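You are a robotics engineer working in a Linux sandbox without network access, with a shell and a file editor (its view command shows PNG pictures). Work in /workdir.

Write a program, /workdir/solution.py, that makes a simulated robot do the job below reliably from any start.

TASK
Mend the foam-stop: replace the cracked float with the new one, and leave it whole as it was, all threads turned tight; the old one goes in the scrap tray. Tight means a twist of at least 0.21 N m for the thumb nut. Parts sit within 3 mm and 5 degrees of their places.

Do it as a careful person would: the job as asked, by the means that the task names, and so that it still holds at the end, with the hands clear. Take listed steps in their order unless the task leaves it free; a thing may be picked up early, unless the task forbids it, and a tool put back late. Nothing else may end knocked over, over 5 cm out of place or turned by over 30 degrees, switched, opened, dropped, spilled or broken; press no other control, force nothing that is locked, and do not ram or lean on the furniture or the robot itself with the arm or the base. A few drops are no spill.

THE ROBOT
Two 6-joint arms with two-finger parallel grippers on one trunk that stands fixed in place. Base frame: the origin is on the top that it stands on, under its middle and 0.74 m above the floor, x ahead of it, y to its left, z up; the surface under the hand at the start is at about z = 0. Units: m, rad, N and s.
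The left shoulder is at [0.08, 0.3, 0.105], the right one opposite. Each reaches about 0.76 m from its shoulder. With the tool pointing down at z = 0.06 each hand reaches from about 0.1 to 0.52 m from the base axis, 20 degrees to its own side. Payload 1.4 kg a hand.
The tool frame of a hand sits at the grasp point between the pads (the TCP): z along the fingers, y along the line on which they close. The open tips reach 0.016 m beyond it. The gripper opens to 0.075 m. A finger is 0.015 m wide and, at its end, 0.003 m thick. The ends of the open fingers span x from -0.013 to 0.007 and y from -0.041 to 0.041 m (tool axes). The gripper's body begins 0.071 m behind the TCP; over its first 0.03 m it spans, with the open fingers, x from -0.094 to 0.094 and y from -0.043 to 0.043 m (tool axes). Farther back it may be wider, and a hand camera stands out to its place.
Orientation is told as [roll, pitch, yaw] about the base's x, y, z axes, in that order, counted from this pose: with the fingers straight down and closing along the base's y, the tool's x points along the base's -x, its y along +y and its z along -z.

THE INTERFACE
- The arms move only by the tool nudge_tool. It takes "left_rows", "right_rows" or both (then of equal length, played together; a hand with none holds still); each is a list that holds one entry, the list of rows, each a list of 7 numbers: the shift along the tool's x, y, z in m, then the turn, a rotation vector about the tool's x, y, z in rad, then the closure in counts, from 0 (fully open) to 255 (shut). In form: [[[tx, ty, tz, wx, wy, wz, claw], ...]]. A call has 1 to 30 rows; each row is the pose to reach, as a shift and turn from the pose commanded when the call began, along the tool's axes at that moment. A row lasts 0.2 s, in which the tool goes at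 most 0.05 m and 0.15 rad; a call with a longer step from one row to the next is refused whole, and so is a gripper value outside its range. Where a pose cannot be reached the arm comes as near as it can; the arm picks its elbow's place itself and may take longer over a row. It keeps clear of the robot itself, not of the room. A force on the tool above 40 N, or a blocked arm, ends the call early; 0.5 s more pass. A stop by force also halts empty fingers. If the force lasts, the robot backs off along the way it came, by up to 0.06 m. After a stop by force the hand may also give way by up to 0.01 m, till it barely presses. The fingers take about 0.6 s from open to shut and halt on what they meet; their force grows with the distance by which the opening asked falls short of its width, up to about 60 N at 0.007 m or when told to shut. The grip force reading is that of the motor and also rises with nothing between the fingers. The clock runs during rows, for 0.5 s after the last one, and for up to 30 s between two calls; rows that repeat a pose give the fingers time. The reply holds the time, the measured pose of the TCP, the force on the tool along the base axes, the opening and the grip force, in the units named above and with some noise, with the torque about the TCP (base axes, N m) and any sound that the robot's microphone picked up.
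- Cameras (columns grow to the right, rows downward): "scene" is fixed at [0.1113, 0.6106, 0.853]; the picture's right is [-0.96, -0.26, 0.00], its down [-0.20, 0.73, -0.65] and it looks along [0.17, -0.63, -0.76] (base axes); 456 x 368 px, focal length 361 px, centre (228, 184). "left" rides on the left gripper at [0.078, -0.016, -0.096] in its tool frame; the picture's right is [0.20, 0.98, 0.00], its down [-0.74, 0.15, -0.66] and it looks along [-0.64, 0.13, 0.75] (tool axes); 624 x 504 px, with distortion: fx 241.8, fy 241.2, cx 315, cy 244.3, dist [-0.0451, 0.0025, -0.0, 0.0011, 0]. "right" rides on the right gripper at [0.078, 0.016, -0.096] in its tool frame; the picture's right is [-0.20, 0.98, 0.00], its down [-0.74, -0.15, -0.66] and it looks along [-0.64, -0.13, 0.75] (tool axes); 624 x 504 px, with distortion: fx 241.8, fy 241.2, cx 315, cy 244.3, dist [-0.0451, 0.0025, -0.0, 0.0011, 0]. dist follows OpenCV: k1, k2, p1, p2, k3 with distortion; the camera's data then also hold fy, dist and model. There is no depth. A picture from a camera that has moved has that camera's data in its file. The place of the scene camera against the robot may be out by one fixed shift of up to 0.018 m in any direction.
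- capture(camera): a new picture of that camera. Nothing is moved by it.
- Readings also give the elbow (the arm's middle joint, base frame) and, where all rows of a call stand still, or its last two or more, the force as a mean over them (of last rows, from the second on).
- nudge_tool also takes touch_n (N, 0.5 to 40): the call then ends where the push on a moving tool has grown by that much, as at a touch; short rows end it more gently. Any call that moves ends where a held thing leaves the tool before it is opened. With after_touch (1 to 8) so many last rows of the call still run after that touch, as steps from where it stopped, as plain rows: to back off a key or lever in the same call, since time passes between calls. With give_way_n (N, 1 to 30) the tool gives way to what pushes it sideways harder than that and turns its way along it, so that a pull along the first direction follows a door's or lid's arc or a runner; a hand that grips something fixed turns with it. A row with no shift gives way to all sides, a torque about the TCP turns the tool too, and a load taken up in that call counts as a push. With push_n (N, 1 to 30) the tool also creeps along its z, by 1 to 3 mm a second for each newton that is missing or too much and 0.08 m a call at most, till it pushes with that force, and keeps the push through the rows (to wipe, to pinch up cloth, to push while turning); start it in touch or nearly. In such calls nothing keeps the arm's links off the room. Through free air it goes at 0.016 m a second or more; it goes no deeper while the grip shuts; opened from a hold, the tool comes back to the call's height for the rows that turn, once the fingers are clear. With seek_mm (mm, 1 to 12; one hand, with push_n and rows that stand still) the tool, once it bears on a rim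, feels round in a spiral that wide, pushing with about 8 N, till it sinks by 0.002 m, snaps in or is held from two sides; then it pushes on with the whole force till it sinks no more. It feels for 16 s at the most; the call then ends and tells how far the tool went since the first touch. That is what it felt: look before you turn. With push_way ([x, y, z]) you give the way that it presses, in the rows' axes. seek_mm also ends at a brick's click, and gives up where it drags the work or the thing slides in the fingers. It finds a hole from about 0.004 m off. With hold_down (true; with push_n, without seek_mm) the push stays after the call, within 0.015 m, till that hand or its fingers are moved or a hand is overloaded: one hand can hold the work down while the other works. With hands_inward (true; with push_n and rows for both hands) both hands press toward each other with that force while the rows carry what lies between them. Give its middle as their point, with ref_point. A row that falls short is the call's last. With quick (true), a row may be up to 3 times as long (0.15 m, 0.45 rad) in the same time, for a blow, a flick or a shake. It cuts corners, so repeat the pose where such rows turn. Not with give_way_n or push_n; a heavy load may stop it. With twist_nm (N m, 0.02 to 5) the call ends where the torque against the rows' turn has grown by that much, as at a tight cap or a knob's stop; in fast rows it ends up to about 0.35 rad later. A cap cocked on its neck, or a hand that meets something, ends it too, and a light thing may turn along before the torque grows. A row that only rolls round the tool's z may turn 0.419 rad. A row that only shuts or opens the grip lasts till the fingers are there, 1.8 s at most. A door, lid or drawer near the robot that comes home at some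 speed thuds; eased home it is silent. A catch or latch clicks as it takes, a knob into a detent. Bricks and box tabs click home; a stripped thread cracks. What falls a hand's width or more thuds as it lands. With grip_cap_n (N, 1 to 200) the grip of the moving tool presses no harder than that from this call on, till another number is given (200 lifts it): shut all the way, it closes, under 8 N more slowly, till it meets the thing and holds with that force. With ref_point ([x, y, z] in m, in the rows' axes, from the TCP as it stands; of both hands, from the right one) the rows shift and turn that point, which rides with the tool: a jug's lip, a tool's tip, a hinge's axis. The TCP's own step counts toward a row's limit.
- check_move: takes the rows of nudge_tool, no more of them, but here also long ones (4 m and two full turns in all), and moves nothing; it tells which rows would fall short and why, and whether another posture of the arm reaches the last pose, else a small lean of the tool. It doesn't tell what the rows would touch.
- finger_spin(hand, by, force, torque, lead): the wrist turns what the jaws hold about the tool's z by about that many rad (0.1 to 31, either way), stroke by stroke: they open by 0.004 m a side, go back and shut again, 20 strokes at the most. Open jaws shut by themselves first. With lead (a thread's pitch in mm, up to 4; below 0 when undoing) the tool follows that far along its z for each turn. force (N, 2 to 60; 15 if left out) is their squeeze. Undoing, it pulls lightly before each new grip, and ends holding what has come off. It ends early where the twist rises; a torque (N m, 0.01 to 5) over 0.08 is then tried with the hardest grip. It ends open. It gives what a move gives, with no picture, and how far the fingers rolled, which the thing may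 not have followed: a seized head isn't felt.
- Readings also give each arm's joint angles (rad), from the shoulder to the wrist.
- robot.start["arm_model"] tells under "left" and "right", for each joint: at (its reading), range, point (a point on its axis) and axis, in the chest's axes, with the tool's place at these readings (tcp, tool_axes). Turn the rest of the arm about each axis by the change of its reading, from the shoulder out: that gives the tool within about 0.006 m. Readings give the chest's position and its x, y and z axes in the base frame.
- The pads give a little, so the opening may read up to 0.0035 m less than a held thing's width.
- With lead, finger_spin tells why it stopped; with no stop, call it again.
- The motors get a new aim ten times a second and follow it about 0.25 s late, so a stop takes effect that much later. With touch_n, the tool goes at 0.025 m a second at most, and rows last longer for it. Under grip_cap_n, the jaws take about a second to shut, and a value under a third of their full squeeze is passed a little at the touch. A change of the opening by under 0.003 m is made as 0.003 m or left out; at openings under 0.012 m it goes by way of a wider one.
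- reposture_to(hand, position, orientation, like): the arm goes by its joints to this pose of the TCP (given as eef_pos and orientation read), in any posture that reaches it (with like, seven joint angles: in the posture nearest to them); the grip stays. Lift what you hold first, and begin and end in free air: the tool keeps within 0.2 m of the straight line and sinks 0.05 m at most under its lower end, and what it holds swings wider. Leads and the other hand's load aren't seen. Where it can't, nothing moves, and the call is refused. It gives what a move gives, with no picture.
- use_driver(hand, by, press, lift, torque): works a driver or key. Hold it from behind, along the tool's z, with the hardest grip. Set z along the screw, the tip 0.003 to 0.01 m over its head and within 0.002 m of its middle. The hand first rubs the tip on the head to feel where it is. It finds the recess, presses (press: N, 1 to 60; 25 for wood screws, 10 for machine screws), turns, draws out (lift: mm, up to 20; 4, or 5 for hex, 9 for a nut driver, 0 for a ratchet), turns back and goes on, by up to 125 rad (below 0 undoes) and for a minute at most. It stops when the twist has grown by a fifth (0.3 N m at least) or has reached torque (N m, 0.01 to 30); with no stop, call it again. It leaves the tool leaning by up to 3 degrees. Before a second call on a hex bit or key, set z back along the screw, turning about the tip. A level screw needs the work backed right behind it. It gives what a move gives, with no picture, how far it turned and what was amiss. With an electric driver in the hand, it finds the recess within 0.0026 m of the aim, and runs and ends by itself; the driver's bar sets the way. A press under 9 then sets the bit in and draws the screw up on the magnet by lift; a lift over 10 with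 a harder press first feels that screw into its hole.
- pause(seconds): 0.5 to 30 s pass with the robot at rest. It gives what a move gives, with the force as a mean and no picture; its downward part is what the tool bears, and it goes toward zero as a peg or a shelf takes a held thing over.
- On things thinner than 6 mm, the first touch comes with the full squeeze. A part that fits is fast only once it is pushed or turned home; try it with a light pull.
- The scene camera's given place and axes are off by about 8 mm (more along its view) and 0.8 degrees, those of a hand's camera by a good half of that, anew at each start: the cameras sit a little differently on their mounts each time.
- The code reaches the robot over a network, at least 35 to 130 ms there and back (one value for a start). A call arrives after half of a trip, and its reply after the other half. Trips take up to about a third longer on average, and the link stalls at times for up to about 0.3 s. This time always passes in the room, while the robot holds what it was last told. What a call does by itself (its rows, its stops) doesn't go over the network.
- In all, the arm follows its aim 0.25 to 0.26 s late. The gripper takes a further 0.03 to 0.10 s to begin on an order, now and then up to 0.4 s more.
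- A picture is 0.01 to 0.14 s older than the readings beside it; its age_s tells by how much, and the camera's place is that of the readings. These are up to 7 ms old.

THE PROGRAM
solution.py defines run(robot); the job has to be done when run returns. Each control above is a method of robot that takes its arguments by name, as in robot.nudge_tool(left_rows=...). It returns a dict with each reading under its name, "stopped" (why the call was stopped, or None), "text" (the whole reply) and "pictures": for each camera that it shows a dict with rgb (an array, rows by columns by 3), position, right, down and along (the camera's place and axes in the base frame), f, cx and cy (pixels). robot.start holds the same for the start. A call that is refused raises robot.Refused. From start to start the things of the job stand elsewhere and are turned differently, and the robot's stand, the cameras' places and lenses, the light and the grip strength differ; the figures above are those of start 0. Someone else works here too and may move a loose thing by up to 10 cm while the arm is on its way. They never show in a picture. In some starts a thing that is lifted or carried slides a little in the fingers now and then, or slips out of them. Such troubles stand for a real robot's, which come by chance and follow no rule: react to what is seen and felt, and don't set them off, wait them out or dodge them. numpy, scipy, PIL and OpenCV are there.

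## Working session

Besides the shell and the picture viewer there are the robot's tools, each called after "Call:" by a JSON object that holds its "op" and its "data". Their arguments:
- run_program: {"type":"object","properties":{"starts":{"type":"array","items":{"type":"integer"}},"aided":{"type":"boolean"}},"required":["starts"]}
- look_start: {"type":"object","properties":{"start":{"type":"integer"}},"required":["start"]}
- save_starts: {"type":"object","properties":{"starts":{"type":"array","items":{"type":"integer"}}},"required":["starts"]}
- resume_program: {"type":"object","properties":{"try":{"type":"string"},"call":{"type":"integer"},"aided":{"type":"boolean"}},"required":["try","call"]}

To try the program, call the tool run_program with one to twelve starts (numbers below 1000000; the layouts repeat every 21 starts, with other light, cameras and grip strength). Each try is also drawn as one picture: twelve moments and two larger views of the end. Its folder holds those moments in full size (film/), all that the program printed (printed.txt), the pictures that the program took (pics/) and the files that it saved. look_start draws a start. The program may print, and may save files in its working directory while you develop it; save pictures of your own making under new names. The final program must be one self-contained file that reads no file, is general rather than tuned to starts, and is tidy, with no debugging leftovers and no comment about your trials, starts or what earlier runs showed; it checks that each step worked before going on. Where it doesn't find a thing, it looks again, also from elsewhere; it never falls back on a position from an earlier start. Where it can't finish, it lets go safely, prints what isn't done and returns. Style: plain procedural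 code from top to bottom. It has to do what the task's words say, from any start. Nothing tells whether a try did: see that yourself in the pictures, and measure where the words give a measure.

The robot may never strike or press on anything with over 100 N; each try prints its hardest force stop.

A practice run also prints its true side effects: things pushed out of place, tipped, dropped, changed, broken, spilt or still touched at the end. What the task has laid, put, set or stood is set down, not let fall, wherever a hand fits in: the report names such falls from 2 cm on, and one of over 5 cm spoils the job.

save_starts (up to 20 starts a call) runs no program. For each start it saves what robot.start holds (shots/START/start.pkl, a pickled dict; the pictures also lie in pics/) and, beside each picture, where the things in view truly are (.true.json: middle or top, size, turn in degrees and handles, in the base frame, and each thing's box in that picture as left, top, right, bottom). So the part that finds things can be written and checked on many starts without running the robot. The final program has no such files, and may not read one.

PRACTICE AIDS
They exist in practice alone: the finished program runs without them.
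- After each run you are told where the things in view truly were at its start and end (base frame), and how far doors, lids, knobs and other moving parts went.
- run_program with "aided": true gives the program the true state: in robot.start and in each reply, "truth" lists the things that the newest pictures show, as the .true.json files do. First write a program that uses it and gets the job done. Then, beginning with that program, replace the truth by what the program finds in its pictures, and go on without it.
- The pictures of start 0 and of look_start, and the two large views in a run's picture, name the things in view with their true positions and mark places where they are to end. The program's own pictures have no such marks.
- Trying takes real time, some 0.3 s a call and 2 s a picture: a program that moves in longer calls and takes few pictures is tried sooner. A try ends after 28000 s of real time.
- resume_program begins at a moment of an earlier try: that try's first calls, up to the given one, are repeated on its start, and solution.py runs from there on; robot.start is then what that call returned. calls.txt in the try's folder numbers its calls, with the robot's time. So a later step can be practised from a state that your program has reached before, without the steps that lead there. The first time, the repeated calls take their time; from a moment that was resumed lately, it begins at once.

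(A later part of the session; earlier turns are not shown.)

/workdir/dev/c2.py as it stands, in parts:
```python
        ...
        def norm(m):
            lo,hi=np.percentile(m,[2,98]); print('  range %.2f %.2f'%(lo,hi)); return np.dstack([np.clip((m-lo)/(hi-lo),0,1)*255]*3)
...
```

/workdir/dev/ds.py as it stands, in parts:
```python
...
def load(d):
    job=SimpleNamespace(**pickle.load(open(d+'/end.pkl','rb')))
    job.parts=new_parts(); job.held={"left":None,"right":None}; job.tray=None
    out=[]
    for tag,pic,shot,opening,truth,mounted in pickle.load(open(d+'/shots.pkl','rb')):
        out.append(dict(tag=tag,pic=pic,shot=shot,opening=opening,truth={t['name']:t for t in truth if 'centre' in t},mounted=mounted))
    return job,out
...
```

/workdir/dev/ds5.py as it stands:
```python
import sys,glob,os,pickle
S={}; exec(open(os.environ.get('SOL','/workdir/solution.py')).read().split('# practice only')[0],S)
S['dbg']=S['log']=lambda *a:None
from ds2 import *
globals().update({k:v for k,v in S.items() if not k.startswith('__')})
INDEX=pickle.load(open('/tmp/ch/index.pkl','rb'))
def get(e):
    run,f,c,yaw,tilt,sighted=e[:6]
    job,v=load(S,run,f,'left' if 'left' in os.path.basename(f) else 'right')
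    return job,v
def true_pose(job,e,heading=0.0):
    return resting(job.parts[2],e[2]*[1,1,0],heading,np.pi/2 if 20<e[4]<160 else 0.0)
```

```bash
ps -o pid,etime,time,pcpu,rss,cmd -p 14139,14140; for i in $(seq 56); do pgrep -f "t13.py base" >/dev/null || break; sleep 10; done; cat /tmp/ch/base.txt
```

```text
  PID     ELAPSED     TIME %CPU   RSS CMD
blind absent WRONG 021_start16/pics/163_left.png d 0.00 obl 0 got [0.72 0.15] tip 0 from 0.49 err 783
blind upright none 021_start4/pics/158_right.png d 0.16 obl 47  
blind upright none 021_start4/pics/205_right.png d 0.17 obl 44  
blind upright none 021_start4/pics/185_right.png d 0.17 obl 69  
known upright none 021_start4/pics/185_right.png d 0.17 obl 69  
blind upright none 022_start1/pics/208_right.png d 0.17 obl 46  
blind upright none 022_start2/pics/162_right.png d 0.16 obl 47  
blind upright none 022_start2/pics/208_right.png d 0.17 obl 44  
blind lying none 022_start6/pics/226_right.png d 0.16 obl 74  
blind absent WRONG 022_start6/pics/174_right.png d 0.00 obl 0 got [0.5  0.01] tip 0 from 0.35 err 459
blind lying none 022_start6/pics/210_right.png d 0.16 obl 75  
blind lying none 022_start6/pics/215_right.png d 0.16 obl 75  
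blind lying none 022_start6/pics/221_right.png d 0.16 obl 74  
blind upright none 024_start10/pics/219_right.png d 0.36 obl 51  
known upright none 024_start10/pics/219_right.png d 0.36 obl 51  
blind upright none 024_start10/pics/221_right.png d 0.36 obl 50  
blind absent WRONG 024_start12/pics/230_right.png d 0.27 obl 28 got [-0.01  0.29] tip 90 from 0.59 err 609
blind absent WRONG 024_start12/pics/156_left.png d 0.35 obl 76 got [ 0.29 -0.29] tip 0 from 0.35 err 30
blind absent WRONG 024_start13/pics/161_left.png d 0.37 obl 77 got [ 0.29 -0.32] tip 0 from 0.37 err 25
blind upright none 024_start14/pics/209_right.png d 0.24 obl 27  
blind upright none 024_start5/pics/161_right.png d 0.16 obl 46  
blind upright none 024_start8/pics/232_right.png d 0.14 obl 70  
blind lying none 024_start8/pics/196_right.png d 0.22 obl 68  
blind upright none 024_start9/pics/191_right.png d 0.22 obl 75  
known upright none 024_start9/pics/191_right.png d 0.22 obl 75  
blind upright none 030_start18/pics/162_right.png d 0.16 obl 45  
blind upright none 030_start18/pics/282_right.png d 0.17 obl 44  
blind upright none 030_start18/pics/200_right.png d 0.36 obl 52  
known upright none 030_start18/pics/200_right.png d 0.36 obl 52  
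blind upright none 030_start18/pics/202_right.png d 0.34 obl 50  
known upright none 030_start18/pics/202_right.png d 0.34 obl 50  
blind absent WRONG 030_start18/pics/243_right.png d 0.20 obl 87 got [ 0.48 -0.56] tip 0 from 0.40 err 219
blind upright none 030_start18/pics/260_right.png d 0.19 obl 69  
blind absent WRONG 030_start22/pics/218_right.png d 0.17 obl 11 got [ 0.33 -0.29] tip 90 from 0.21 err 10
blind upright WRONG 030_start22/pics/232_right.png d 0.15 obl 79 got [ 0.53 -0.47] tip 0 from 0.44 err 315
known upright WRONG 030_start22/pics/232_right.png d 0.15 obl 79 got [ 0.53 -0.47] tip 0 from 0.44 err 315
blind lying WRONG 030_start22/pics/196_right.png d 0.22 obl 68 got [ 0.47 -0.46] tip 0 from 0.41 err 213
blind absent WRONG 030_start24/pics/186_right.png d 0.32 obl 56 got [-0.01  0.28] tip 90 from 0.58 err 533
blind upright WRONG 032_start19/pics/155_right.png d 0.16 obl 48 got [ 0.61 -0.68] tip 0 from 0.60 err 498
blind upright none 032_start19/pics/250_right.png d 0.17 obl 46  
blind absent WRONG 032_start19/pics/168_left.png d 0.00 obl 0 got [0.63 0.23] tip 0 from 0.33 err 615
blind upright none 032_start19/pics/195_right.png d 0.25 obl 44  
blind upright none 032_start19/pics/199_right.png d 0.28 obl 37  
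blind absent WRONG 032_start19/pics/205_right.png d 0.25 obl 88 got [ 0.3 -0.3] tip 0 from 0.27 err 14
blind upright none 032_start19/pics/220_right.png d 0.18 obl 41  
known upright none 032_start19/pics/220_right.png d 0.18 obl 41  
blind upright none 032_start19/pics/225_right.png d 0.17 obl 43  
known upright none 032_start19/pics/225_right.png d 0.17 obl 43  
blind absent WRONG 032_start19/pics/230_right.png d 0.17 obl 69 got [ 0.51 -0.3 ] tip 0 from 0.29 err 207
blind upright none 032_start25/pics/256_right.png d 0.17 obl 46  
blind absent WRONG 032_start25/pics/164_left.png d 0.29 obl 72 got [ 0.29 -0.25] tip 0 from 0.30 err 10
blind upright none 032_start25/pics/187_right.png d 0.18 obl 70  
known upright none 032_start25/pics/187_right.png d 0.18 obl 70  
blind lying none 032_start25/pics/229_right.png d 0.15 obl 81  
blind absent WRONG 032_start26/pics/030_left.png d 0.00 obl 0 got [0.68 0.13] tip 0 from 0.58 
blind lying WRONG 032_start28/pics/259_right.png d 0.14 obl 83 got [ 0.4  -0.53] tip 0 from 0.27 err 180
blind lying none 032_start28/pics/213_left.png d 0.51 obl 78  
blind absent WRONG 032_start28/pics/031_left.png d 0.00 obl 0 got [0.65 0.07] tip 0 from 0.57 
blind upright none 034_start30/pics/255_right.png d 0.14 obl 71  
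blind absent WRONG 034_start33/pics/187_right.png d 0.27 obl 28 got [-0.01  0.28] tip 90 from 0.59 err 606
blind lying WRONG 034_start33/pics/205_left.png d 0.57 obl 65 got [ 0.01 -0.32] tip 90 from 0.59 err 127
blind lying none 034_start33/pics/201_left.png d 0.45 obl 58  
blind upright none 034_start35/pics/163_right.png d 0.15 obl 44  
blind upright none 034_start36/pics/297_right.png d 0.14 obl 69  
blind lying none 034_start36/pics/253_right.png d 0.16 obl 71  
blind absent WRONG 042_start1003/pics/222_left.png d 0.00 obl 0 got [0.72 0.13] tip 0 from 0.50 err 619
blind upright none 042_start1006/pics/202_right.png d 0.18 obl 45  
blind absent WRONG 042_start1006/pics/181_right.png d 0.00 obl 0 got [ 0.61 -0.23] tip 0 from 0.40 err 323
blind absent WRONG 046_start1003/pics/176_left.png d 0.00 obl 0 got [0.72 0.14] tip 0 from 0.50 err 779
blind upright none 046_start37/pics/163_right.png d 0.15 obl 45  
blind upright none 046_start40/pics/163_right.png d 0.16 obl 46  
blind upright none 046_start40/pics/207_right.png d 0.16 obl 44  
blind upright none 046_start42/pics/186_right.png d 0.17 obl 69  
blind absent WRONG 046_start43/pics/220_right.png d 0.21 obl 73 got [ 0.47 -0.46] tip 0 from 0.41 err 195
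blind upright none 046_start46/pics/160_right.png d 0.16 obl 48  
blind upright none 046_start46/pics/208_right.png d 0.17 obl 46  
blind upright none 046_start46/pics/187_right.png d 0.19 obl 71  
known upright none 046_start46/pics/187_right.png d 0.19 obl 71  
blind upright none 046_start46/pics/205_right.png d 0.28 obl 46  
blind absent WRONG 046_start48/pics/169_left.png d 0.36 obl 76 got [ 0.29 -0.3 ] tip 0 from 0.35 err 25
blind absent WRONG 047_start50/pics/242_right.png d 0.30 obl 42 got [-0.01  0.3 ] tip 90 from 0.60 err 641
blind upright none 047_start50/pics/240_right.png d 0.25 obl 24  
blind upright none 047_start50/pics/215_right.png d 0.24 obl 19  
blind upright none 047_start50/pics/217_right.png d 0.25 obl 26  
blind upright none 047_start51/pics/177_right.png d 0.24 obl 76  
known upright none 047_start51/pics/177_right.png d 0.24 obl 76  
blind absent WRONG 047_start52/pics/172_left.png d 0.70 obl 84 got [0.73 0.13] tip 0 from 0.56 err 620
blind absent WRONG 047_start53/pics/178_left.png d 0.38 obl 77 got [ 0.28 -0.34] tip 0 from 0.37 err 60
blind absent WRONG 047_start53/pics/186_left.png d 0.60 obl 83 got [0.51 0.48] tip 0 from 0.39 err 840
blind absent WRONG 047_start58/pics/183_left.png d 0.00 obl 0 got [0.72 0.17] tip 0 from 0.49 err 799
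blind upright none 047_start60/pics/164_right.png d 0.15 obl 47  
blind upright none 047_start60/pics/210_right.png d 0.16 obl 45  
blind upright none 049_start61/pics/157_right.png d 0.17 obl 44  
blind upright none 049_start61/pics/201_right.png d 0.17 obl 46  
blind absent WRONG 049_start61/pics/169_left.png d 0.00 obl 0 got [0.62 0.23] tip 0 from 0.33 err 611
blind upright none 049_start65/pics/156_right.png d 0.15 obl 48  
blind upright none 049_start65/pics/203_right.png d 0.16 obl 45  
blind upright none 049_start67/pics/161_right.png d 0.17 obl 48  
blind upright none 049_start67/pics/209_right.png d 0.17 obl 46  
blind absent WRONG 049_start67/pics/176_left.png d 0.00 obl 0 got [0.61 0.16] tip 0 from 0.46 err 512
blind upright none 049_start67/pics/206_right.png d 0.28 obl 45  
known upright none 049_start67/pics/206_right.png d 0.28 obl 45  
blind upright none 049_start72/pics/205_right.png d 0.17 obl 45  
blind upright none 049_start72/pics/184_right.png d 0.24 obl 74  
known upright none 049_start72/pics/184_right.png d 0.24 obl 74  
blind upright none 050_start73/pics/159_right.png d 0.16 obl 48  
blind absent WRONG 050_start73/pics/197_right.png d 0.19 obl 73 got [ 0.64 -0.36] tip 90 from 0.42 err 227
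blind absent WRONG 050_start73/pics/202_right.png d 0.19 obl 74 got [ 0.67 -0.26] tip 0 from 0.46 err 268
blind absent WRONG 050_start73/pics/213_right.png d 0.24 obl 88 got [ 0.47 -0.55] tip 0 from 0.40 err 220
blind absent WRONG 050_start73/pics/219_right.png d 0.24 obl 89 got [ 0.3 -0.4] tip 0 from 0.19 err 131
blind lying none 050_start75/pics/226_right.png d 0.15 obl 68  
blind absent WRONG 050_start79/pics/166_left.png d 0.00 obl 0 got [0.72 0.15] tip 0 from 0.50 err 794
blind upright none 050_start80/pics/200_right.png d 0.28 obl 44  
blind upright none 050_start82/pics/205_right.png d 0.17 obl 46  
blind absent WRONG 050_start82/pics/172_left.png d 0.00 obl 0 got [0.65 0.16] tip 0 from 0.37 err 572
blind absent WRONG 053_start84/pics/168_left.png d 0.00 obl 0 got [0.61 0.23] tip 0 from 0.35 err 662
blind upright none 053_start87/pics/244_right.png d 0.18 obl 69  
known upright none 053_start87/pics/244_right.png d 0.18 obl 69  
blind upright none 053_start88/pics/162_right.png d 0.16 obl 46  
known upright none 053_start88/pics/162_right.png d 0.16 obl 46  
blind upright none 053_start88/pics/164_right.png d 0.28 obl 36  
known upright none 053_start88/pics/164_right.png d 0.28 obl 36  
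blind upright none 053_start88/pics/166_right.png d 0.25 obl 29  
known upright none 053_start88/pics/166_right.png d 0.25 obl 29  
blind upright none 053_start88/pics/168_right.png d 0.32 obl 46  
known upright none 053_start88/pics/168_right.png d 0.32 obl 46  
blind upright none 053_start88/pics/171_right.png d 0.31 obl 45  
known upright none 053_start88/pics/171_right.png d 0.31 obl 45  
blind upright none 053_start88/pics/178_right.png d 0.36 obl 51  
known upright none 053_start88/pics/178_right.png d 0.36 obl 51  
blind upright none 053_start88/pics/217_right.png d 0.27 obl 37  
known upright none 053_start88/pics/217_right.png d 0.27 obl 37  
blind absent WRONG 053_start89/pics/175_left.png d 0.00 obl 0 got [0.56 0.17] tip 0 from 0.36 err 562
blind absent WRONG 053_start92/pics/181_left.png d 0.54 obl 83 got [0.58 0.04] tip 0 from 0.41 err 415
blind upright none 053_start93/pics/203_right.png d 0.16 obl 45  
blind absent WRONG 053_start93/pics/174_left.png d 0.62 obl 69 got [0.33 0.22] tip 90 from 0.30 err 546
blind upright none 053_start93/pics/182_right.png d 0.23 obl 74  
known upright none 053_start93/pics/182_right.png d 0.23 obl 74  
('blind', 'absent', 'WRONG') 37 
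('blind', 'absent', 'none') 832 
('blind', 'absent', 'ok') 57 [ 4.  11.2 17.3]
('blind', 'lying', 'WRONG') 3 
('blind', 'lying', 'none') 10 
('blind', 'lying', 'ok') 37 [3.8 5.2 8.2]
('blind', 'upright', 'WRONG') 2 
('blind', 'upright', 'none') 64 
('blind', 'upright', 'ok') 258 [2.4 4.7 8.4]
('known', 'upright', 'WRONG') 1 
('known', 'upright', 'none') 21 
('known', 'upright', 'ok') 302 [2.4 4.5 8.4]
time 1.3061856931938463
```

```bash
cd /workdir/dev; time OMP_NUM_THREADS=1 timeout 570 python3 t17.py; cat > t18.py <<'EOF'
import pickle,numpy as np
np.set_printoptions(precision=3,suppress=True,linewidth=220)
R=pickle.load(open('/tmp/ch/rim.pkl','rb')); B={e[1]:r for e,r in pickle.load(open('/tmp/ch/base.pkl','rb'))}
T=[];F=[]
for e,out in R:
    up=e[2] is not None and not 20<e[4]<160; hit=False
    for o in out or []:
        err=np.linalg.norm((o[0]-e[2])[:2]) if up else 1
        if err<0.012: 
            hit=True
            if e[6]>0.9: T.append((e,o,err))
        else: F.append((e,o,err))
    if up and e[6]>0.9 and not hit: T.append((e,(0,0,0,0,0,0),0))
A=np.array([o[1:]+(err,e[8]) for e,o,err in T]); print(len(T)); print(np.percentile(A,[5,10,25,50,75,95],axis=0))
print('base misses')
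for e,o,err in T:
    if B[e[1]][0] is None: print(e[1][8:],'%.2f %.0f'%e[7:9],np.array(o[1:]),'%.1f'%(err*1000))
print('false')
for e,o,err in sorted(F,key=lambda f:-f[1][1])[:40]: print(e[1][8:],'tilt',e[4],'vis %.1f'%e[6],o[0][:2],np.array(o[1:]),'%.0f'%(err*1000))
EOF
python3 t18.py
```

```text
324
[[ 0.     0.     0.     0.     0.     0.    35.986]
 [ 0.     0.     0.     0.     0.     0.    38.274]
 [ 0.     0.     0.     0.     0.     0.    43.994]
 [ 0.062  0.065  0.897  0.937  0.204  0.002 45.794]
 [ 0.093  0.087  1.     0.982  0.214  0.005 47.794]
 [ 0.116  0.118  1.     1.     0.322  0.009 70.381]]
base misses
021_start4/pics/158_right.png 0.16 47 [0.056 0.062 0.923 0.928 0.206] 8.5
021_start4/pics/205_right.png 0.17 44 [0 0 0 0 0] 0.0
021_start4/pics/185_right.png 0.17 69 [0 0 0 0 0] 0.0
022_start1/pics/208_right.png 0.17 46 [0.047 0.072 0.879 0.97  0.212] 5.1
022_start2/pics/162_right.png 0.16 47 [0.091 0.082 1.    0.998 0.209] 2.3
022_start2/pics/208_right.png 0.17 44 [0.104 0.081 1.    0.994 0.217] 2.7
024_start10/pics/219_right.png 0.36 51 [0 0 0 0 0] 0.0
024_start10/pics/221_right.png 0.36 50 [0 0 0 0 0] 0.0
024_start14/pics/209_right.png 0.24 27 [0.124 0.112 1.    1.    0.299] 2.3
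024_start5/pics/161_right.png 0.16 46 [0.097 0.075 1.    0.937 0.202] 6.5
024_start8/pics/232_right.png 0.14 70 [0 0 0 0 0] 0.0
024_start9/pics/191_right.png 0.22 75 [0 0 0 0 0] 0.0
030_start18/pics/162_right.png 0.16 45 [0.101 0.098 1.    0.996 0.207] 1.8
030_start18/pics/282_right.png 0.17 44 [0.107 0.089 1.    0.994 0.213] 2.9
030_start18/pics/200_right.png 0.36 52 [0 0 0 0 0] 0.0
030_start18/pics/202_right.png 0.34 50 [0 0 0 0 0] 0.0
030_start18/pics/260_right.png 0.19 69 [0.075 0.095 0.826 0.978 0.216] 5.5
032_start19/pics/250_right.png 0.17 46 [0.047 0.093 1.    0.947 0.21 ] 4.0
032_start19/pics/195_right.png 0.25 44 [0 0 0 0 0] 0.0
032_start19/pics/199_right.png 0.28 37 [0.084 0.087 1.    1.    0.325] 8.5
032_start19/pics/220_right.png 0.18 41 [0.074 0.061 0.995 0.996 0.221] 10.0
032_start19/pics/225_right.png 0.17 43 [0.085 0.101 1.    0.984 0.223] 4.7
032_start25/pics/256_right.png 0.17 46 [0.096 0.056 1.    0.95  0.21 ] 3.0
032_start25/pics/187_right.png 0.18 70 [0 0 0 0 0] 0.0
034_start30/pics/255_right.png 0.14 71 [0 0 0 0 0] 0.0
034_start35/pics/163_right.png 0.15 44 [0.063 0.07  1.    0.981 0.2  ] 3.2
034_start36/pics/297_right.png 0.14 69 [0 0 0 0 0] 0.0
042_start1006/pics/202_right.png 0.18 45 [0 0 0 0 0] 0.0
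046_start37/pics/163_right.png 0.15 45 [0.097 0.053 1.    0.984 0.203] 3.4
046_start40/pics/163_right.png 0.16 46 [0 0 0 0 0] 0.0
046_start40/pics/207_right.png 0.16 44 [0 0 0 0 0] 0.0
046_start42/pics/186_right.png 0.17 69 [0.07  0.061 0.76  0.907 0.199] 7.9
046_start46/pics/160_right.png 0.16 48 [0.035 0.12  1.    0.937 0.203] 0.7
046_start46/pics/208_right.png 0.17 46 [0 0 0 0 0] 0.0
046_start46/pics/187_right.png 0.19 71 [0 0 0 0 0] 0.0
046_start46/pics/205_right.png 0.28 46 [0 0 0 0 0] 0.0
047_start50/pics/240_right.png 0.25 24 [0.15  0.081 1.    1.    0.304] 2.3
047_start50/pics/215_right.png 0.24 19 [0.144 0.076 1.    1.    0.294] 1.4
047_start50/pics/217_right.png 0.25 26 [0.15  0.082 1.    1.    0.308] 2.1
047_start51/pics/177_right.png 0.24 76 [0 0 0 0 0] 0.0
047_start60/pics/164_right.png 0.15 47 [0.109 0.061 1.    0.995 0.196] 4.4
047_start60/pics/210_right.png 0.16 45 [0.107 0.073 1.    0.989 0.206] 3.7
049_start61/pics/157_right.png 0.17 44 [0.067 0.114 1.    0.944 0.216] 4.2
049_start61/pics/201_right.png 0.17 46 [0 0 0 0 0] 0.0
049_start65/pics/156_right.png 0.15 48 [0.09  0.092 0.929 0.966 0.197] 5.3
049_start65/pics/203_right.png 0.16 45 [0.108 0.09  0.969 0.95  0.208] 4.7
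049_start67/pics/161_right.png 0.17 48 [0.046 0.066 1.    0.942 0.21 ] 2.5
049_start67/pics/209_right.png 0.17 46 [0.047 0.072 1.    0.982 0.218] 3.3
049_start67/pics/206_right.png 0.28 45 [0.088 0.066 1.    0.996 0.322] 11.8
049_start72/pics/205_right.png 0.17 45 [0.076 0.099 1.    0.985 0.211] 2.9
049_start72/pics/184_right.png 0.24 74 [0 0 0 0 0] 0.0
050_start73/pics/159_right.png 0.16 48 [0.095 0.08  1.    0.987 0.204] 2.9
050_start80/pics/200_right.png 0.28 44 [0 0 0 0 0] 0.0
050_start82/pics/205_right.png 0.17 46 [0.065 0.125 1.    0.976 0.21 ] 3.4
053_start87/pics/244_right.png 0.18 69 [0 0 0 0 0] 0.0
053_start88/pics/162_right.png 0.16 46 [0.056 0.075 0.899 0.951 0.205] 11.2
053_start88/pics/164_right.png 0.28 36 [0.077 0.11  1.    1.    0.324] 6.8
053_start88/pics/166_right.png 0.25 29 [0.088 0.052 1.    1.    0.305] 7.5
053_start88/pics/168_right.png 0.32 46 [0 0 0 0 0] 0.0
053_start88/pics/171_right.png 0.31 45 [0 0 0 0 0] 0.0
053_start88/pics/178_right.png 0.36 51 [0 0 0 0 0] 0.0
053_start88/pics/217_right.png 0.27 37 [0.078 0.116 1.    1.    0.32 ] 6.3
053_start93/pics/203_right.png 0.16 45 [0.094 0.075 1.    0.98  0.21 ] 1.0
053_start93/pics/182_right.png 0.23 74 [0 0 0 0 0] 0.0
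false
047_start54/pics/204_right.png tilt 0.0 vis 1.0 [ 0.287 -0.305] [0.12  0.103 1.    0.991 0.297] 12
053_start95/pics/212_right.png tilt 0.0 vis 1.0 [ 0.323 -0.334] [0.116 0.06  1.    0.992 0.327] 16
050_start74/pics/213_right.png tilt 0.0 vis 1.0 [ 0.323 -0.334] [0.115 0.072 1.    0.99  0.327] 15
024_start12/pics/198_right.png tilt 0.0 vis 0.9 [ 0.287 -0.316] [0.115 0.086 1.    0.991 0.301] 13
050_start73/pics/230_right.png tilt 0.0 vis 1.0 [ 0.398 -0.331] [0.114 0.084 1.    1.    0.391] 18
034_start31/pics/198_right.png tilt 0.0 vis 1.0 [ 0.375 -0.362] [0.11  0.043 1.    0.968 0.39 ] 19
024_start7/pics/263_right.png tilt 0.0 vis 0.9 [ 0.287 -0.305] [0.108 0.074 1.    0.988 0.296] 13
050_start73/pics/240_right.png tilt 0.0 vis 1.0 [ 0.397 -0.332] [0.108 0.087 1.    0.997 0.391] 19
047_start51/pics/195_right.png tilt 0.0 vis 1.0 [ 0.306 -0.318] [0.108 0.059 1.    0.984 0.312] 14
024_start5/pics/198_right.png tilt 0.0 vis 1.0 [ 0.361 -0.411] [0.108 0.056 1.    0.975 0.398] 18
024_start10/pics/219_right.png tilt 0.0 vis 1.0 [ 0.351 -0.391] [0.108 0.104 1.    0.998 0.395] 14
024_start5/pics/200_right.png tilt 0.0 vis 1.0 [ 0.359 -0.412] [0.107 0.061 1.    0.983 0.4  ] 18
049_start70/pics/243_right.png tilt 0.0 vis 0.9 [ 0.285 -0.307] [0.107 0.063 1.    0.999 0.298] 12
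030_start18/pics/200_right.png tilt 0.0 vis 1.0 [ 0.353 -0.361] [0.105 0.086 1.    1.    0.391] 16
049_start72/pics/201_right.png tilt 0.0 vis 1.0 [ 0.305 -0.319] [0.105 0.056 1.    1.    0.313] 13
046_start46/pics/195_right.png tilt 0.0 vis 0.9 [ 0.344 -0.279] [0.104 0.056 1.    1.    0.32 ] 12
047_start49/pics/220_right.png tilt 0.0 vis 0.8 [ 0.282 -0.314] [0.104 0.058 1.    0.987 0.331] 14
030_start18/pics/196_right.png tilt 0.0 vis 1.0 [ 0.352 -0.36 ] [0.103 0.091 1.    1.    0.368] 17
030_start18/pics/198_right.png tilt 0.0 vis 1.0 [ 0.346 -0.361] [0.101 0.029 1.    1.    0.365] 22
046_start45/pics/208_right.png tilt 0.0 vis 0.9 [ 0.287 -0.305] [0.101 0.066 1.    0.996 0.293] 12
022_start6/pics/279_right.png tilt 0.0 vis 1.0 [ 0.296 -0.53 ] [0.101 0.061 1.    0.98  0.238] 18
030_start18/pics/202_right.png tilt 0.0 vis 1.0 [ 0.354 -0.362] [0.1   0.107 1.    1.    0.377] 14
047_start53/pics/217_right.png tilt 0.0 vis 0.9 [ 0.324 -0.336] [0.1   0.055 1.    0.998 0.329] 16
032_start26/pics/016_right.png tilt 0 vis 0.0 [0.331 0.155] [0.1   0.011 0.998 0.995 0.42 ] 1000
030_start18/pics/278_right.png tilt 0.0 vis 1.0 [ 0.351 -0.359] [0.099 0.076 1.    1.    0.363] 18
053_start88/pics/178_right.png tilt 0 vis 1.0 [ 0.338 -0.282] [0.098 0.051 1.    0.984 0.384] 17
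024_start10/pics/221_right.png tilt 0.0 vis 1.0 [ 0.349 -0.39 ] [0.098 0.092 1.    1.    0.388] 15
050_start81/pics/204_right.png tilt 0.0 vis 0.9 [ 0.353 -0.357] [0.096 0.088 0.999 0.981 0.363] 18
030_start22/pics/017_right.png tilt 0 vis 0.0 [0.35  0.092] [ 0.095 -0.04   1.     1.     0.41 ] 1000
032_start19/pics/195_right.png tilt 0.0 vis 1.0 [ 0.284 -0.285] [0.093 0.056 1.    0.985 0.288] 15
021_start11/pics/194_left.png tilt 0.0 vis 0.0 [0.366 0.265] [0.093 0.058 0.977 1.    0.303] 607
046_start46/pics/205_right.png tilt 0.0 vis 1.0 [ 0.342 -0.28 ] [0.092 0.065 1.    0.993 0.319] 13
021_start16/pics/150_right.png tilt 0.0 vis 1.0 [ 0.285 -0.5  ] [0.091 0.064 0.996 0.975 0.195] 12
021_start11/pics/215_right.png tilt 0.0 vis 0.9 [ 0.323 -0.334] [0.09  0.043 1.    0.991 0.32 ] 17
047_start60/pics/207_right.png tilt 0.0 vis 0.9 [ 0.354 -0.36 ] [0.09  0.1   1.    0.986 0.364] 18
021_start16/pics/198_right.png tilt 0.0 vis 1.0 [ 0.284 -0.501] [0.09  0.065 1.    0.977 0.202] 12
022_start6/pics/194_right.png tilt 0.0 vis 1.0 [ 0.301 -0.401] [0.089 0.037 1.    0.986 0.21 ] 17
050_start75/pics/005_right.png tilt 0 vis 0.0 [0.286 0.081] [ 0.089 -0.02   1.     1.     0.452] 1000
053_start94/pics/204_right.png tilt 0.0 vis 0.9 [ 0.365 -0.38 ] [0.088 0.048 1.    0.998 0.39 ] 21
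024_start9/pics/204_right.png tilt 0.0 vis 0.9 [ 0.304 -0.319] [0.088 0.053 1.    0.99  0.302] 13
real	1m15.878s
user	2m13.435s
sys	0m14.835s
```

```bash
cd /workdir/dev; ls; wc -l p*.py; diff old/v052/p2_vis.py p2_vis.py; diff old/v052/p4_parts.py p4_parts.py; diff old/v052/p5_job.py p5_job.py; ls /tmp/ch
```

```text
build.py
c1.py
c2.py
c3.py
crop.py
dbg.py
ds.py
ds2.py
ds3.py
ds4.py
ds5.py
ds6.py
e1.py
e10.py
e2.py
e3.py
e4.py
e5.py
e6.py
e7.py
e8.py
e9.py
ed.py
fitm.py
g1.py
g2.py
g3.py
g4.py
g5.py
g6.py
g7.py
h1.py
h2.py
h3.py
inject.py
k1.py
k2.py
k3.py
k4.py
kin.py
lint.py
m1.py
m2.py
m3.py
mont.py
odd.py
off.pkl
old
p1_geom.py
p2_vis.py
p3_arm.py
p4_parts.py
p5_job.py
r1.py
r2.py
r3.py
s1.py
sfm.py
show.sh
slips.py
t1.py
t10.py
t11.py
t12.py
t13.py
t14.py
t15.py
t16.py
t17.py
t18.py
t2.py
t3.py
t4.py
t5.py
t6.py
t7.py
t8.py
t9.py
vm.py
w1.py
w10.py
w2.py
w3.py
w4.py
w5.py
w6.py
w7.py
w8.py
w9.py
  117 p1_geom.py
  226 p2_vis.py
  302 p3_arm.py
  339 p4_parts.py
  893 p5_job.py
 1877 total
6a7,9
> LINES = ("white", "grey")
> 
> 
33a37
>         "grey": 2.5 * cv2.GaussianBlur(np.log(b + 8) - 1.7 * np.log(r + 8), (0, 0), 0.7),
96c100
<     own colour. A bore is a circle on an end face, and white is a painted ring."""
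---
>     own colour. A bore is a circle on an end face; white and grey are rings on a clear tube."""
99,100c103,104
<         solid = colour not in ("white", "bore")
<         if colour and (solid or colour == "white" or facing_eye(T, X) > 0.1):
---
>         solid = colour not in ("bore", *LINES)
>         if colour and (colour != "bore" or facing_eye(T, X) > 0.1):
114c118
<     """How much the picture looks like that edge, or like a white line, at these pixels."""
---
>     """How much the picture looks like that edge, or like that line, at these pixels."""
117c121
<     if colour == "white":
---
>     if colour in LINES:
137c141
<     if colour == "white":
---
>     if colour in LINES:
base.pkl
base.py
base.txt
index.pkl
rim.pkl
```

```bash
cd /workdir/dev; cat p1_geom.py p2_vis.py
```

```text
"""Mends the foam-stop: takes off the thumb nut, the cover and the chamber, sets the cracked float into the scrap
tray, puts the new float on, fits the chamber and the cover again and turns the thumb nut tight.

Known shapes are fitted to the hand cameras' pictures; that finds the things and calibrates the arms.
Poses are 4 x 4 matrices in the base frame. A heading is an angle about the upright, from straight ahead.
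"""
from contextlib import suppress
from itertools import permutations, product
from types import SimpleNamespace

import cv2
import numpy as np

JOINTS = [0, 1, 3, 4, 5, 6]
DOWN = np.diag([-1.0, 1.0, -1.0])
UP = np.array([0.0, 0.0, 1.0])
DEG = np.pi / 180


# Geometry

def rot(w):
    return cv2.Rodrigues(np.asarray(w, float).reshape(3, 1))[0]


def rotvec(R):
    v = np.array([R[2, 1] - R[1, 2], R[0, 2] - R[2, 0], R[1, 0] - R[0, 1]]) / 2
    s, c = np.linalg.norm(v), (np.trace(R) - 1) / 2
    if s < 1e-6:
        return v if c > 0 else cv2.Rodrigues(np.ascontiguousarray(R))[0].ravel()
    return v / s * np.arctan2(s, c)


def frame(p=(0, 0, 0), R=None):
    T = np.eye(4)
    T[:3, 3] = p
    if R is not None:
        T[:3, :3] = R
    return T


def inv(T):
    return frame(-T[:3, :3].T @ T[:3, 3], T[:3, :3].T)


def step(d):
    return frame(d[:3], rot(d[3:]))


def gap(A, B):
    """Shift and turn from pose A to pose B, along A's axes."""
    D = inv(A) @ B
    return np.r_[D[:3, 3], rotvec(D[:3, :3])]


def place(T, X):
    return np.asarray(X) @ T[:3, :3].T + T[:3, 3]


def unit(v):
    return v / np.linalg.norm(v)


def aim(p, heading, tilt, roll=0.0):
    """Tool pose at p with the fingers leaning from straight down by tilt toward heading."""
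    return frame(p, rot([0, 0, heading]) @ rot([0, -tilt, 0]) @ DOWN @ rot([0, 0, roll]))


def chain(model, chest, q):
    """Tool pose, joint points and joint axes for six joint angles."""
    T, points, axes = frame(chest), [], []
    for j, angle in zip(JOINTS, q):
        a, p = unit(np.array(model["axis"][j])), np.array(model["point"][j])
        points.append(place(T, p))
        axes.append(T[:3, :3] @ a)
        R = rot(a * (angle - model["at"][j]))
        T = T @ frame(p - R @ p, R)
    u, _, vt = np.linalg.svd(np.array(model["tool_axes"]).T)
    return T @ frame(model["tcp"], u @ vt), np.array(points), np.array(axes)


def read_pose(reply, hand):
    roll, pitch, yaw = reply[hand + "_orientation"]
    return frame(reply[hand + "_eef_pos"], rot([0, 0, yaw]) @ rot([0, pitch, 0]) @ rot([roll, 0, 0]) @ DOWN)


def camera_pose(pic):
    u, _, vt = np.linalg.svd(np.array([pic["right"], pic["down"], pic["along"]]).T)
    return frame(pic["position"], u @ vt)


def to_pixels(pic, P):
    """Pixels of points given in the camera's frame."""
    z = np.maximum(P[..., 2], 1e-3)
    x, y = P[..., 0] / z, P[..., 1] / z
    k1, k2, p1, p2, k3 = pic.get("dist", np.zeros(5))
    r2 = np.minimum(x * x + y * y, 4.0)
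    k = 1 + r2 * (k1 + r2 * (k2 + r2 * k3))
    u = x * k + 2 * p1 * x * y + p2 * (r2 + 2 * x * x)
    v = y * k + p1 * (r2 + 2 * y * y) + 2 * p2 * x * y
    return np.stack([pic["f"] * u + pic["cx"], pic.get("fy", pic["f"]) * v + pic["cy"]], -1)


def to_rays(pic, uv):
    K = np.array([[pic["f"], 0, pic["cx"]], [0, pic.get("fy", pic["f"]), pic["cy"]], [0, 0, 1.0]])
    xy = cv2.undistortPoints(np.array(uv, float).reshape(-1, 1, 2), K, np.array(pic.get("dist", np.zeros(5)), float))
    return np.c_[xy[:, 0], np.ones(len(xy))]


def lathe(*profile, n=48):
    """Corner points of a solid of revolution; the profile is (radius, height) in mm."""
    a = np.arange(n) * 2 * np.pi / n
    return np.concatenate([np.c_[r * np.cos(a), r * np.sin(a), np.full(n, z)] for r, z in profile]) / 1000


def box(x, y, z):
    return np.array([[a, b, c] for a in x for b in y for c in z]) / 1000
from p1_geom import *
# ---- cut


# Fitting outlines to pictures

LINES = ("white", "grey")


def make_view(pic):
    """A picture with its colour maps; each map is high on one kind of surface."""
    rgb = pic["rgb"].astype(np.float32)
    soft = cv2.GaussianBlur(rgb, (0, 0), 0.8)
    r, g, b = soft[..., 0], soft[..., 1], soft[..., 2]
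    cool = (b - r) / (b + r + 12)
    red = (r - g) / (r + g + 12)
    light = np.log(soft.max(2) + 12)
    warm = np.log((r + 8) / (g + 8))
    yellow = np.log((g + 8) / (b + 8)) - 2 * warm
    wood = (warm > 0.15) & (warm < 0.5) & (np.abs(yellow) < 0.4) & (r > 65)
    lit = r > 65
    if wood.any():
        warm, yellow = warm - np.median(warm[wood]), yellow - np.median(yellow[wood])
        lit |= r > 0.42 * np.median(r[wood])
    maps = {
        "blue": np.clip((cool - 0.02) / 0.3, 0, 1),
        "steel": np.clip((cool + 0.5) / 0.4, 0, 1) * np.clip((0.3 - cool) / 0.1, 0, 1),
        "red": np.clip((red - 0.22) / 0.16, 0, 1),
        "ochre": np.clip(yellow / 0.55, 0, 1) * (warm > -0.05) * (warm < 0.3) * (r > 40),
        "dark": np.clip((5.0 - light) / 1.0, 0, 1),
        "wood": ((warm > -0.11) & lit).astype(np.float32),
        "brown": (r - b) / (r + 200),
        "tan": np.log((r + 8) / (b + 8)),
        "bore": -1.5 * light,
        "light": light,
        "white": 2.5 * np.log(cv2.GaussianBlur(rgb[..., 2], (0, 0), 1.0) + 20),
        "grey": 2.5 * cv2.GaussianBlur(np.log(b + 8) - 1.7 * np.log(r + 8), (0, 0), 0.7),
    }
    return {"pic": pic, "rgb": cv2.GaussianBlur(rgb, (0, 0), 0.6), "maps": maps}


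def sample(image, uv):
    uv = uv.astype(np.float32)
    return cv2.remap(image, uv[..., 0], uv[..., 1], cv2.INTER_LINEAR, borderMode=cv2.BORDER_REPLICATE)


def outline(pic, T, X, spacing=2.5):
    """Points of a convex solid along its outline in the picture, their pixels and outward normals."""
    P = place(T, X)
    if P[:, 2].min() < 0.01:
        return np.zeros((0, 3)), np.zeros((0, 2)), np.zeros((0, 2))
    xy = P[:, :2] / P[:, 2:] * pic["f"]
    a = cv2.convexHull(xy.astype(np.float32), returnPoints=False).ravel()
    b = np.roll(a, -1)
    length = np.linalg.norm(xy[b] - xy[a], axis=1) + 1e-9
    ends = np.cumsum(length)
    s = np.arange(0.5, ends[-1], max(spacing, ends[-1] / 400))
    k = np.searchsorted(ends, s)
    share = 1 - (ends[k] - s) / length[k]
    za, zb = P[a[k], 2], P[b[k], 2]
    share = share * za / (share * za + (1 - share) * zb)
    along = X[b[k]] - X[a[k]]
    points = X[a[k]] + along * share[:, None]
    uv = to_pixels(pic, place(T, points))
    t = to_pixels(pic, place(T, points + along * 0.01)) - uv
    normals = np.c_[t[:, 1], -t[:, 0]] / (np.linalg.norm(t, axis=1)[:, None] + 1e-12)
    return points, uv, normals


def near_half(pic, T, X):
    """Points on the near side of a ring, their pixels and normals."""
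    eye = inv(T)[:2, 3] - X[:, :2]
    near = (X[:, :2] * eye).sum(1) > 0.25 * np.linalg.norm(X[:, :2], axis=1) * np.linalg.norm(eye, axis=1)
    uv = to_pixels(pic, place(T, X))
    t = np.roll(uv, -1, 0) - np.roll(uv, 1, 0)
    normals = np.c_[t[:, 1], -t[:, 0]] / (np.linalg.norm(t, axis=1)[:, None] + 1e-12)
    return X[near], uv[near], normals[near]


def paint(pic, T, X, mask, grow=0):
    """Marks the pixels that a convex solid covers."""
    P = place(T, X)
    P[:, 2] = np.maximum(P[:, 2], 0.011)
    uv = outline(pic, np.eye(4), P, 4)[1]
    if len(uv) > 2:
        poly = np.round(np.clip(uv, -3000, 3000) * 8).astype(np.int32)
        cv2.fillPoly(mask, [poly], 1, shift=3)
        if grow:
            cv2.polylines(mask, [poly], True, 1, 2 * grow + 1, shift=3)
    return mask


def facing_eye(T, X):
    """How squarely the end face that bears this circle is turned to the camera, from -1 to 1."""
    return unit(inv(T)[:3, 3] - X.mean(0))[2] * np.sign(X[0, 2] - 0.001)


def visible_edges(view, T, shapes):
    """Outline points of the shapes; each solid is hidden by the view's cover, by the later ones and by those of its
    own colour. A bore is a circle on an end face; white and grey are rings on a clear tube."""
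    pic, cover, found = view["pic"], view["hidden"].copy(), []
    for k, (X, colour) in reversed(list(enumerate(shapes))):
        solid = colour not in ("bore", *LINES)
        if colour and (colour != "bore" or facing_eye(T, X) > 0.1):
            points, uv, normals = (near_half if colour == "white" else outline)(pic, T, X)
            hidden = cover
            for Y in [Y for Y, other in shapes[:k] if solid and other == colour]:
                hidden = paint(pic, T, Y, hidden.copy(), 1)
            ok = in_sight({"hidden": hidden}, uv)
            if ok.any():
                found.append((colour, points[ok], uv[ok], normals[ok]))
        if solid:
            paint(pic, T, X, cover, 2)
    return found


def contrast(view, colour, uv, n):
    """How much the picture looks like that edge, or like that line, at these pixels."""
    m = view["maps"][colour]
    inner, outer = sample(m, uv - 3 * n), sample(m, uv + 3 * n)
    if colour in LINES:
        return np.clip(sample(m, uv) - np.maximum(inner, outer), -0.1, 0.6)
    return np.clip(inner - outer, -1, 1)


def best_shift(view, T, shapes, reach):
    """The shift in pixels at which the outlines lie best on edges of their colours, and its score."""
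    grid = np.arange(-reach, reach + 1, 2.0)
    shifts = np.stack(np.meshgrid(grid, grid), -1).reshape(-1, 1, 2)
    score = np.zeros(len(shifts))
    for colour, _, uv, n in visible_edges(view, T, shapes):
        score += contrast(view, colour, shifts + uv, n).mean(1) * np.sqrt(len(uv))
    return shifts[np.argmax(score), 0], score.max()


def find_edges(view, colour, uv, normals, reach):
    """For each point, the distance along its normal to the edge of that colour, and how clear it is."""
    s = np.arange(-reach - 3, reach + 3.01, 0.5)
    line = uv[:, None] + s[None, :, None] * normals[:, None]
    rgb, m = sample(view["rgb"], line), sample(view["maps"][colour], line)
    if colour in LINES:
        before, here, after = m[:, 5:-7], m[:, 6:-6], m[:, 7:-5]
        strength = np.clip(here - np.maximum(m[:, :-12], m[:, 12:]), 0, 1)
    else:
        change = np.linalg.norm(rgb[:, 2:] - rgb[:, :-2], axis=2)
        before, here, after = change[:, 4:-6], change[:, 5:-5], change[:, 6:-4]
        strength = np.clip(m[:, 2:-10] - m[:, 10:-2], 0, 1) * here / (here + (2 if colour == "bore" else 6))
    s = s[6:-6]
    score = ((here >= before) & (here > after)) * strength * np.exp(-0.7 * (s / reach) ** 2)
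    i, k = np.arange(len(uv)), np.argmax(score, 1)
    a, b, c = before[i, k], here[i, k], after[i, k]
    return s[k] + 0.25 * np.clip((a - c) / (a - 2 * b + c - 1e-6), -1, 1), np.clip(score[i, k] / 0.3 - 0.2, 0, 1)


def fit_pose(view, shapes, guess, spread, seek=0, start=None):
    """Fits the outlines of shapes to the picture. Poses are in the camera's frame, spread is the doubt about the
    guess along its own axes (six deviations or a covariance) and seek how many pixels it may be off."""
    pic = view["pic"]
    spread = np.asarray(spread, float)
    prior = np.diag(spread ** -2.0) if spread.ndim == 1 else np.linalg.inv(spread)
    T = guess.copy() if start is None else start.copy()
    shift = best_shift(view, T, shapes, seek)[0] if seek else None
    result = {"T": T, "info": np.zeros((6, 6)), "pull": np.zeros(6), "share": 0.0, "count": 0, "lines": []}
    for reach in ([0] if seek else []) + [7, 5, 4, 3, 2.5, 2.5]:
        edges = visible_edges(view, T, shapes)
        if sum(len(e[1]) for e in edges) < 12:
            return result
        X, uv, n = (np.concatenate([e[k] for e in edges]) for k in (1, 2, 3))
        if reach:
            offset, clear = np.concatenate([find_edges(view, e[0], e[2], e[3], reach) for e in edges], 1)
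        else:
            offset, clear = n @ shift, np.full(len(n), 0.2)
        J = np.stack([((to_pixels(pic, place(T @ step(d), X)) - uv) * n).sum(1) for d in np.eye(6) * 1e-5], 1) / 1e-5
        d, home = np.zeros(6), gap(T, guess)
        for _ in range(5):
            miss = offset - J @ d
            w = clear / (1 + (miss / (0.15 * reach ** 1.5 if reach else 20)) ** 2) ** 1.5
            info = J.T @ (J * w[:, None])
            d = np.linalg.solve(info + prior, J.T @ (w * offset) + prior @ home)
        T = T @ step(d)
    miss = offset - J @ d
    good = (np.abs(miss) < 1.0) & (clear > 0.2)
    lines = np.split(good, np.cumsum([len(e[1]) for e in edges])[:-1])[::-1]
    result.update(T=T, info=info, pull=J.T @ (w * miss), share=good.mean(), count=int(good.sum()), lines=lines)
    result["dbg"] = (uv + n * offset[:, None], good, miss, X)
    return result


def blobs(view, colour, least, level=0.55):
    """Outlines and areas of the patches of one colour, the largest first."""
    mask = ((view["maps"][colour] > level) & (view["hidden"] == 0)).astype(np.uint8)
    mask = cv2.morphologyEx(mask, cv2.MORPH_OPEN, np.ones((3, 3), np.uint8))
    hulls = [cv2.convexHull(c) for c in cv2.findContours(mask, cv2.RETR_EXTERNAL, cv2.CHAIN_APPROX_SIMPLE)[0]]
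    found = [(h[:, 0].astype(float), cv2.contourArea(h)) for h in hulls]
    return sorted((b for b in found if b[1] >= least), key=lambda b: -b[1])


def middle(hull):
    m = cv2.moments(hull.astype(np.float32))
    return np.array([m["m10"], m["m01"]]) / m["m00"]


def at_height(view, uv, z):
    """Where the rays through these pixels reach height z; rays that never do end far away."""
    eye, rays = view["camera"][:3, 3], to_rays(view["pic"], uv) @ view["camera"][:3, :3].T
    return eye + rays * ((eye[2] - z) / np.maximum(-rays[:, 2], 1e-3))[:, None]


def pixels_of(view, P):
    return to_pixels(view["pic"], place(inv(view["camera"]), P))


def seen_area(view, T, X):
    uv = outline(view["pic"], inv(view["camera"]) @ T, X, 4)[1]
    return cv2.contourArea(uv.astype(np.float32)) if len(uv) > 2 else 0.0


def in_picture(view, uv):
    h, w = view["hidden"].shape
    return (uv[..., 0] > 4) & (uv[..., 0] < w - 5) & (uv[..., 1] > 4) & (uv[..., 1] < h - 5)


def in_sight(view, uv):
    h, w = view["hidden"].shape
    u, v = np.clip(uv[..., 0] + 0.5, 0, w - 1).astype(int), np.clip(uv[..., 1] + 0.5, 0, h - 1).astype(int)
    return in_picture(view, uv) & (view["hidden"][v, u] == 0)
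```

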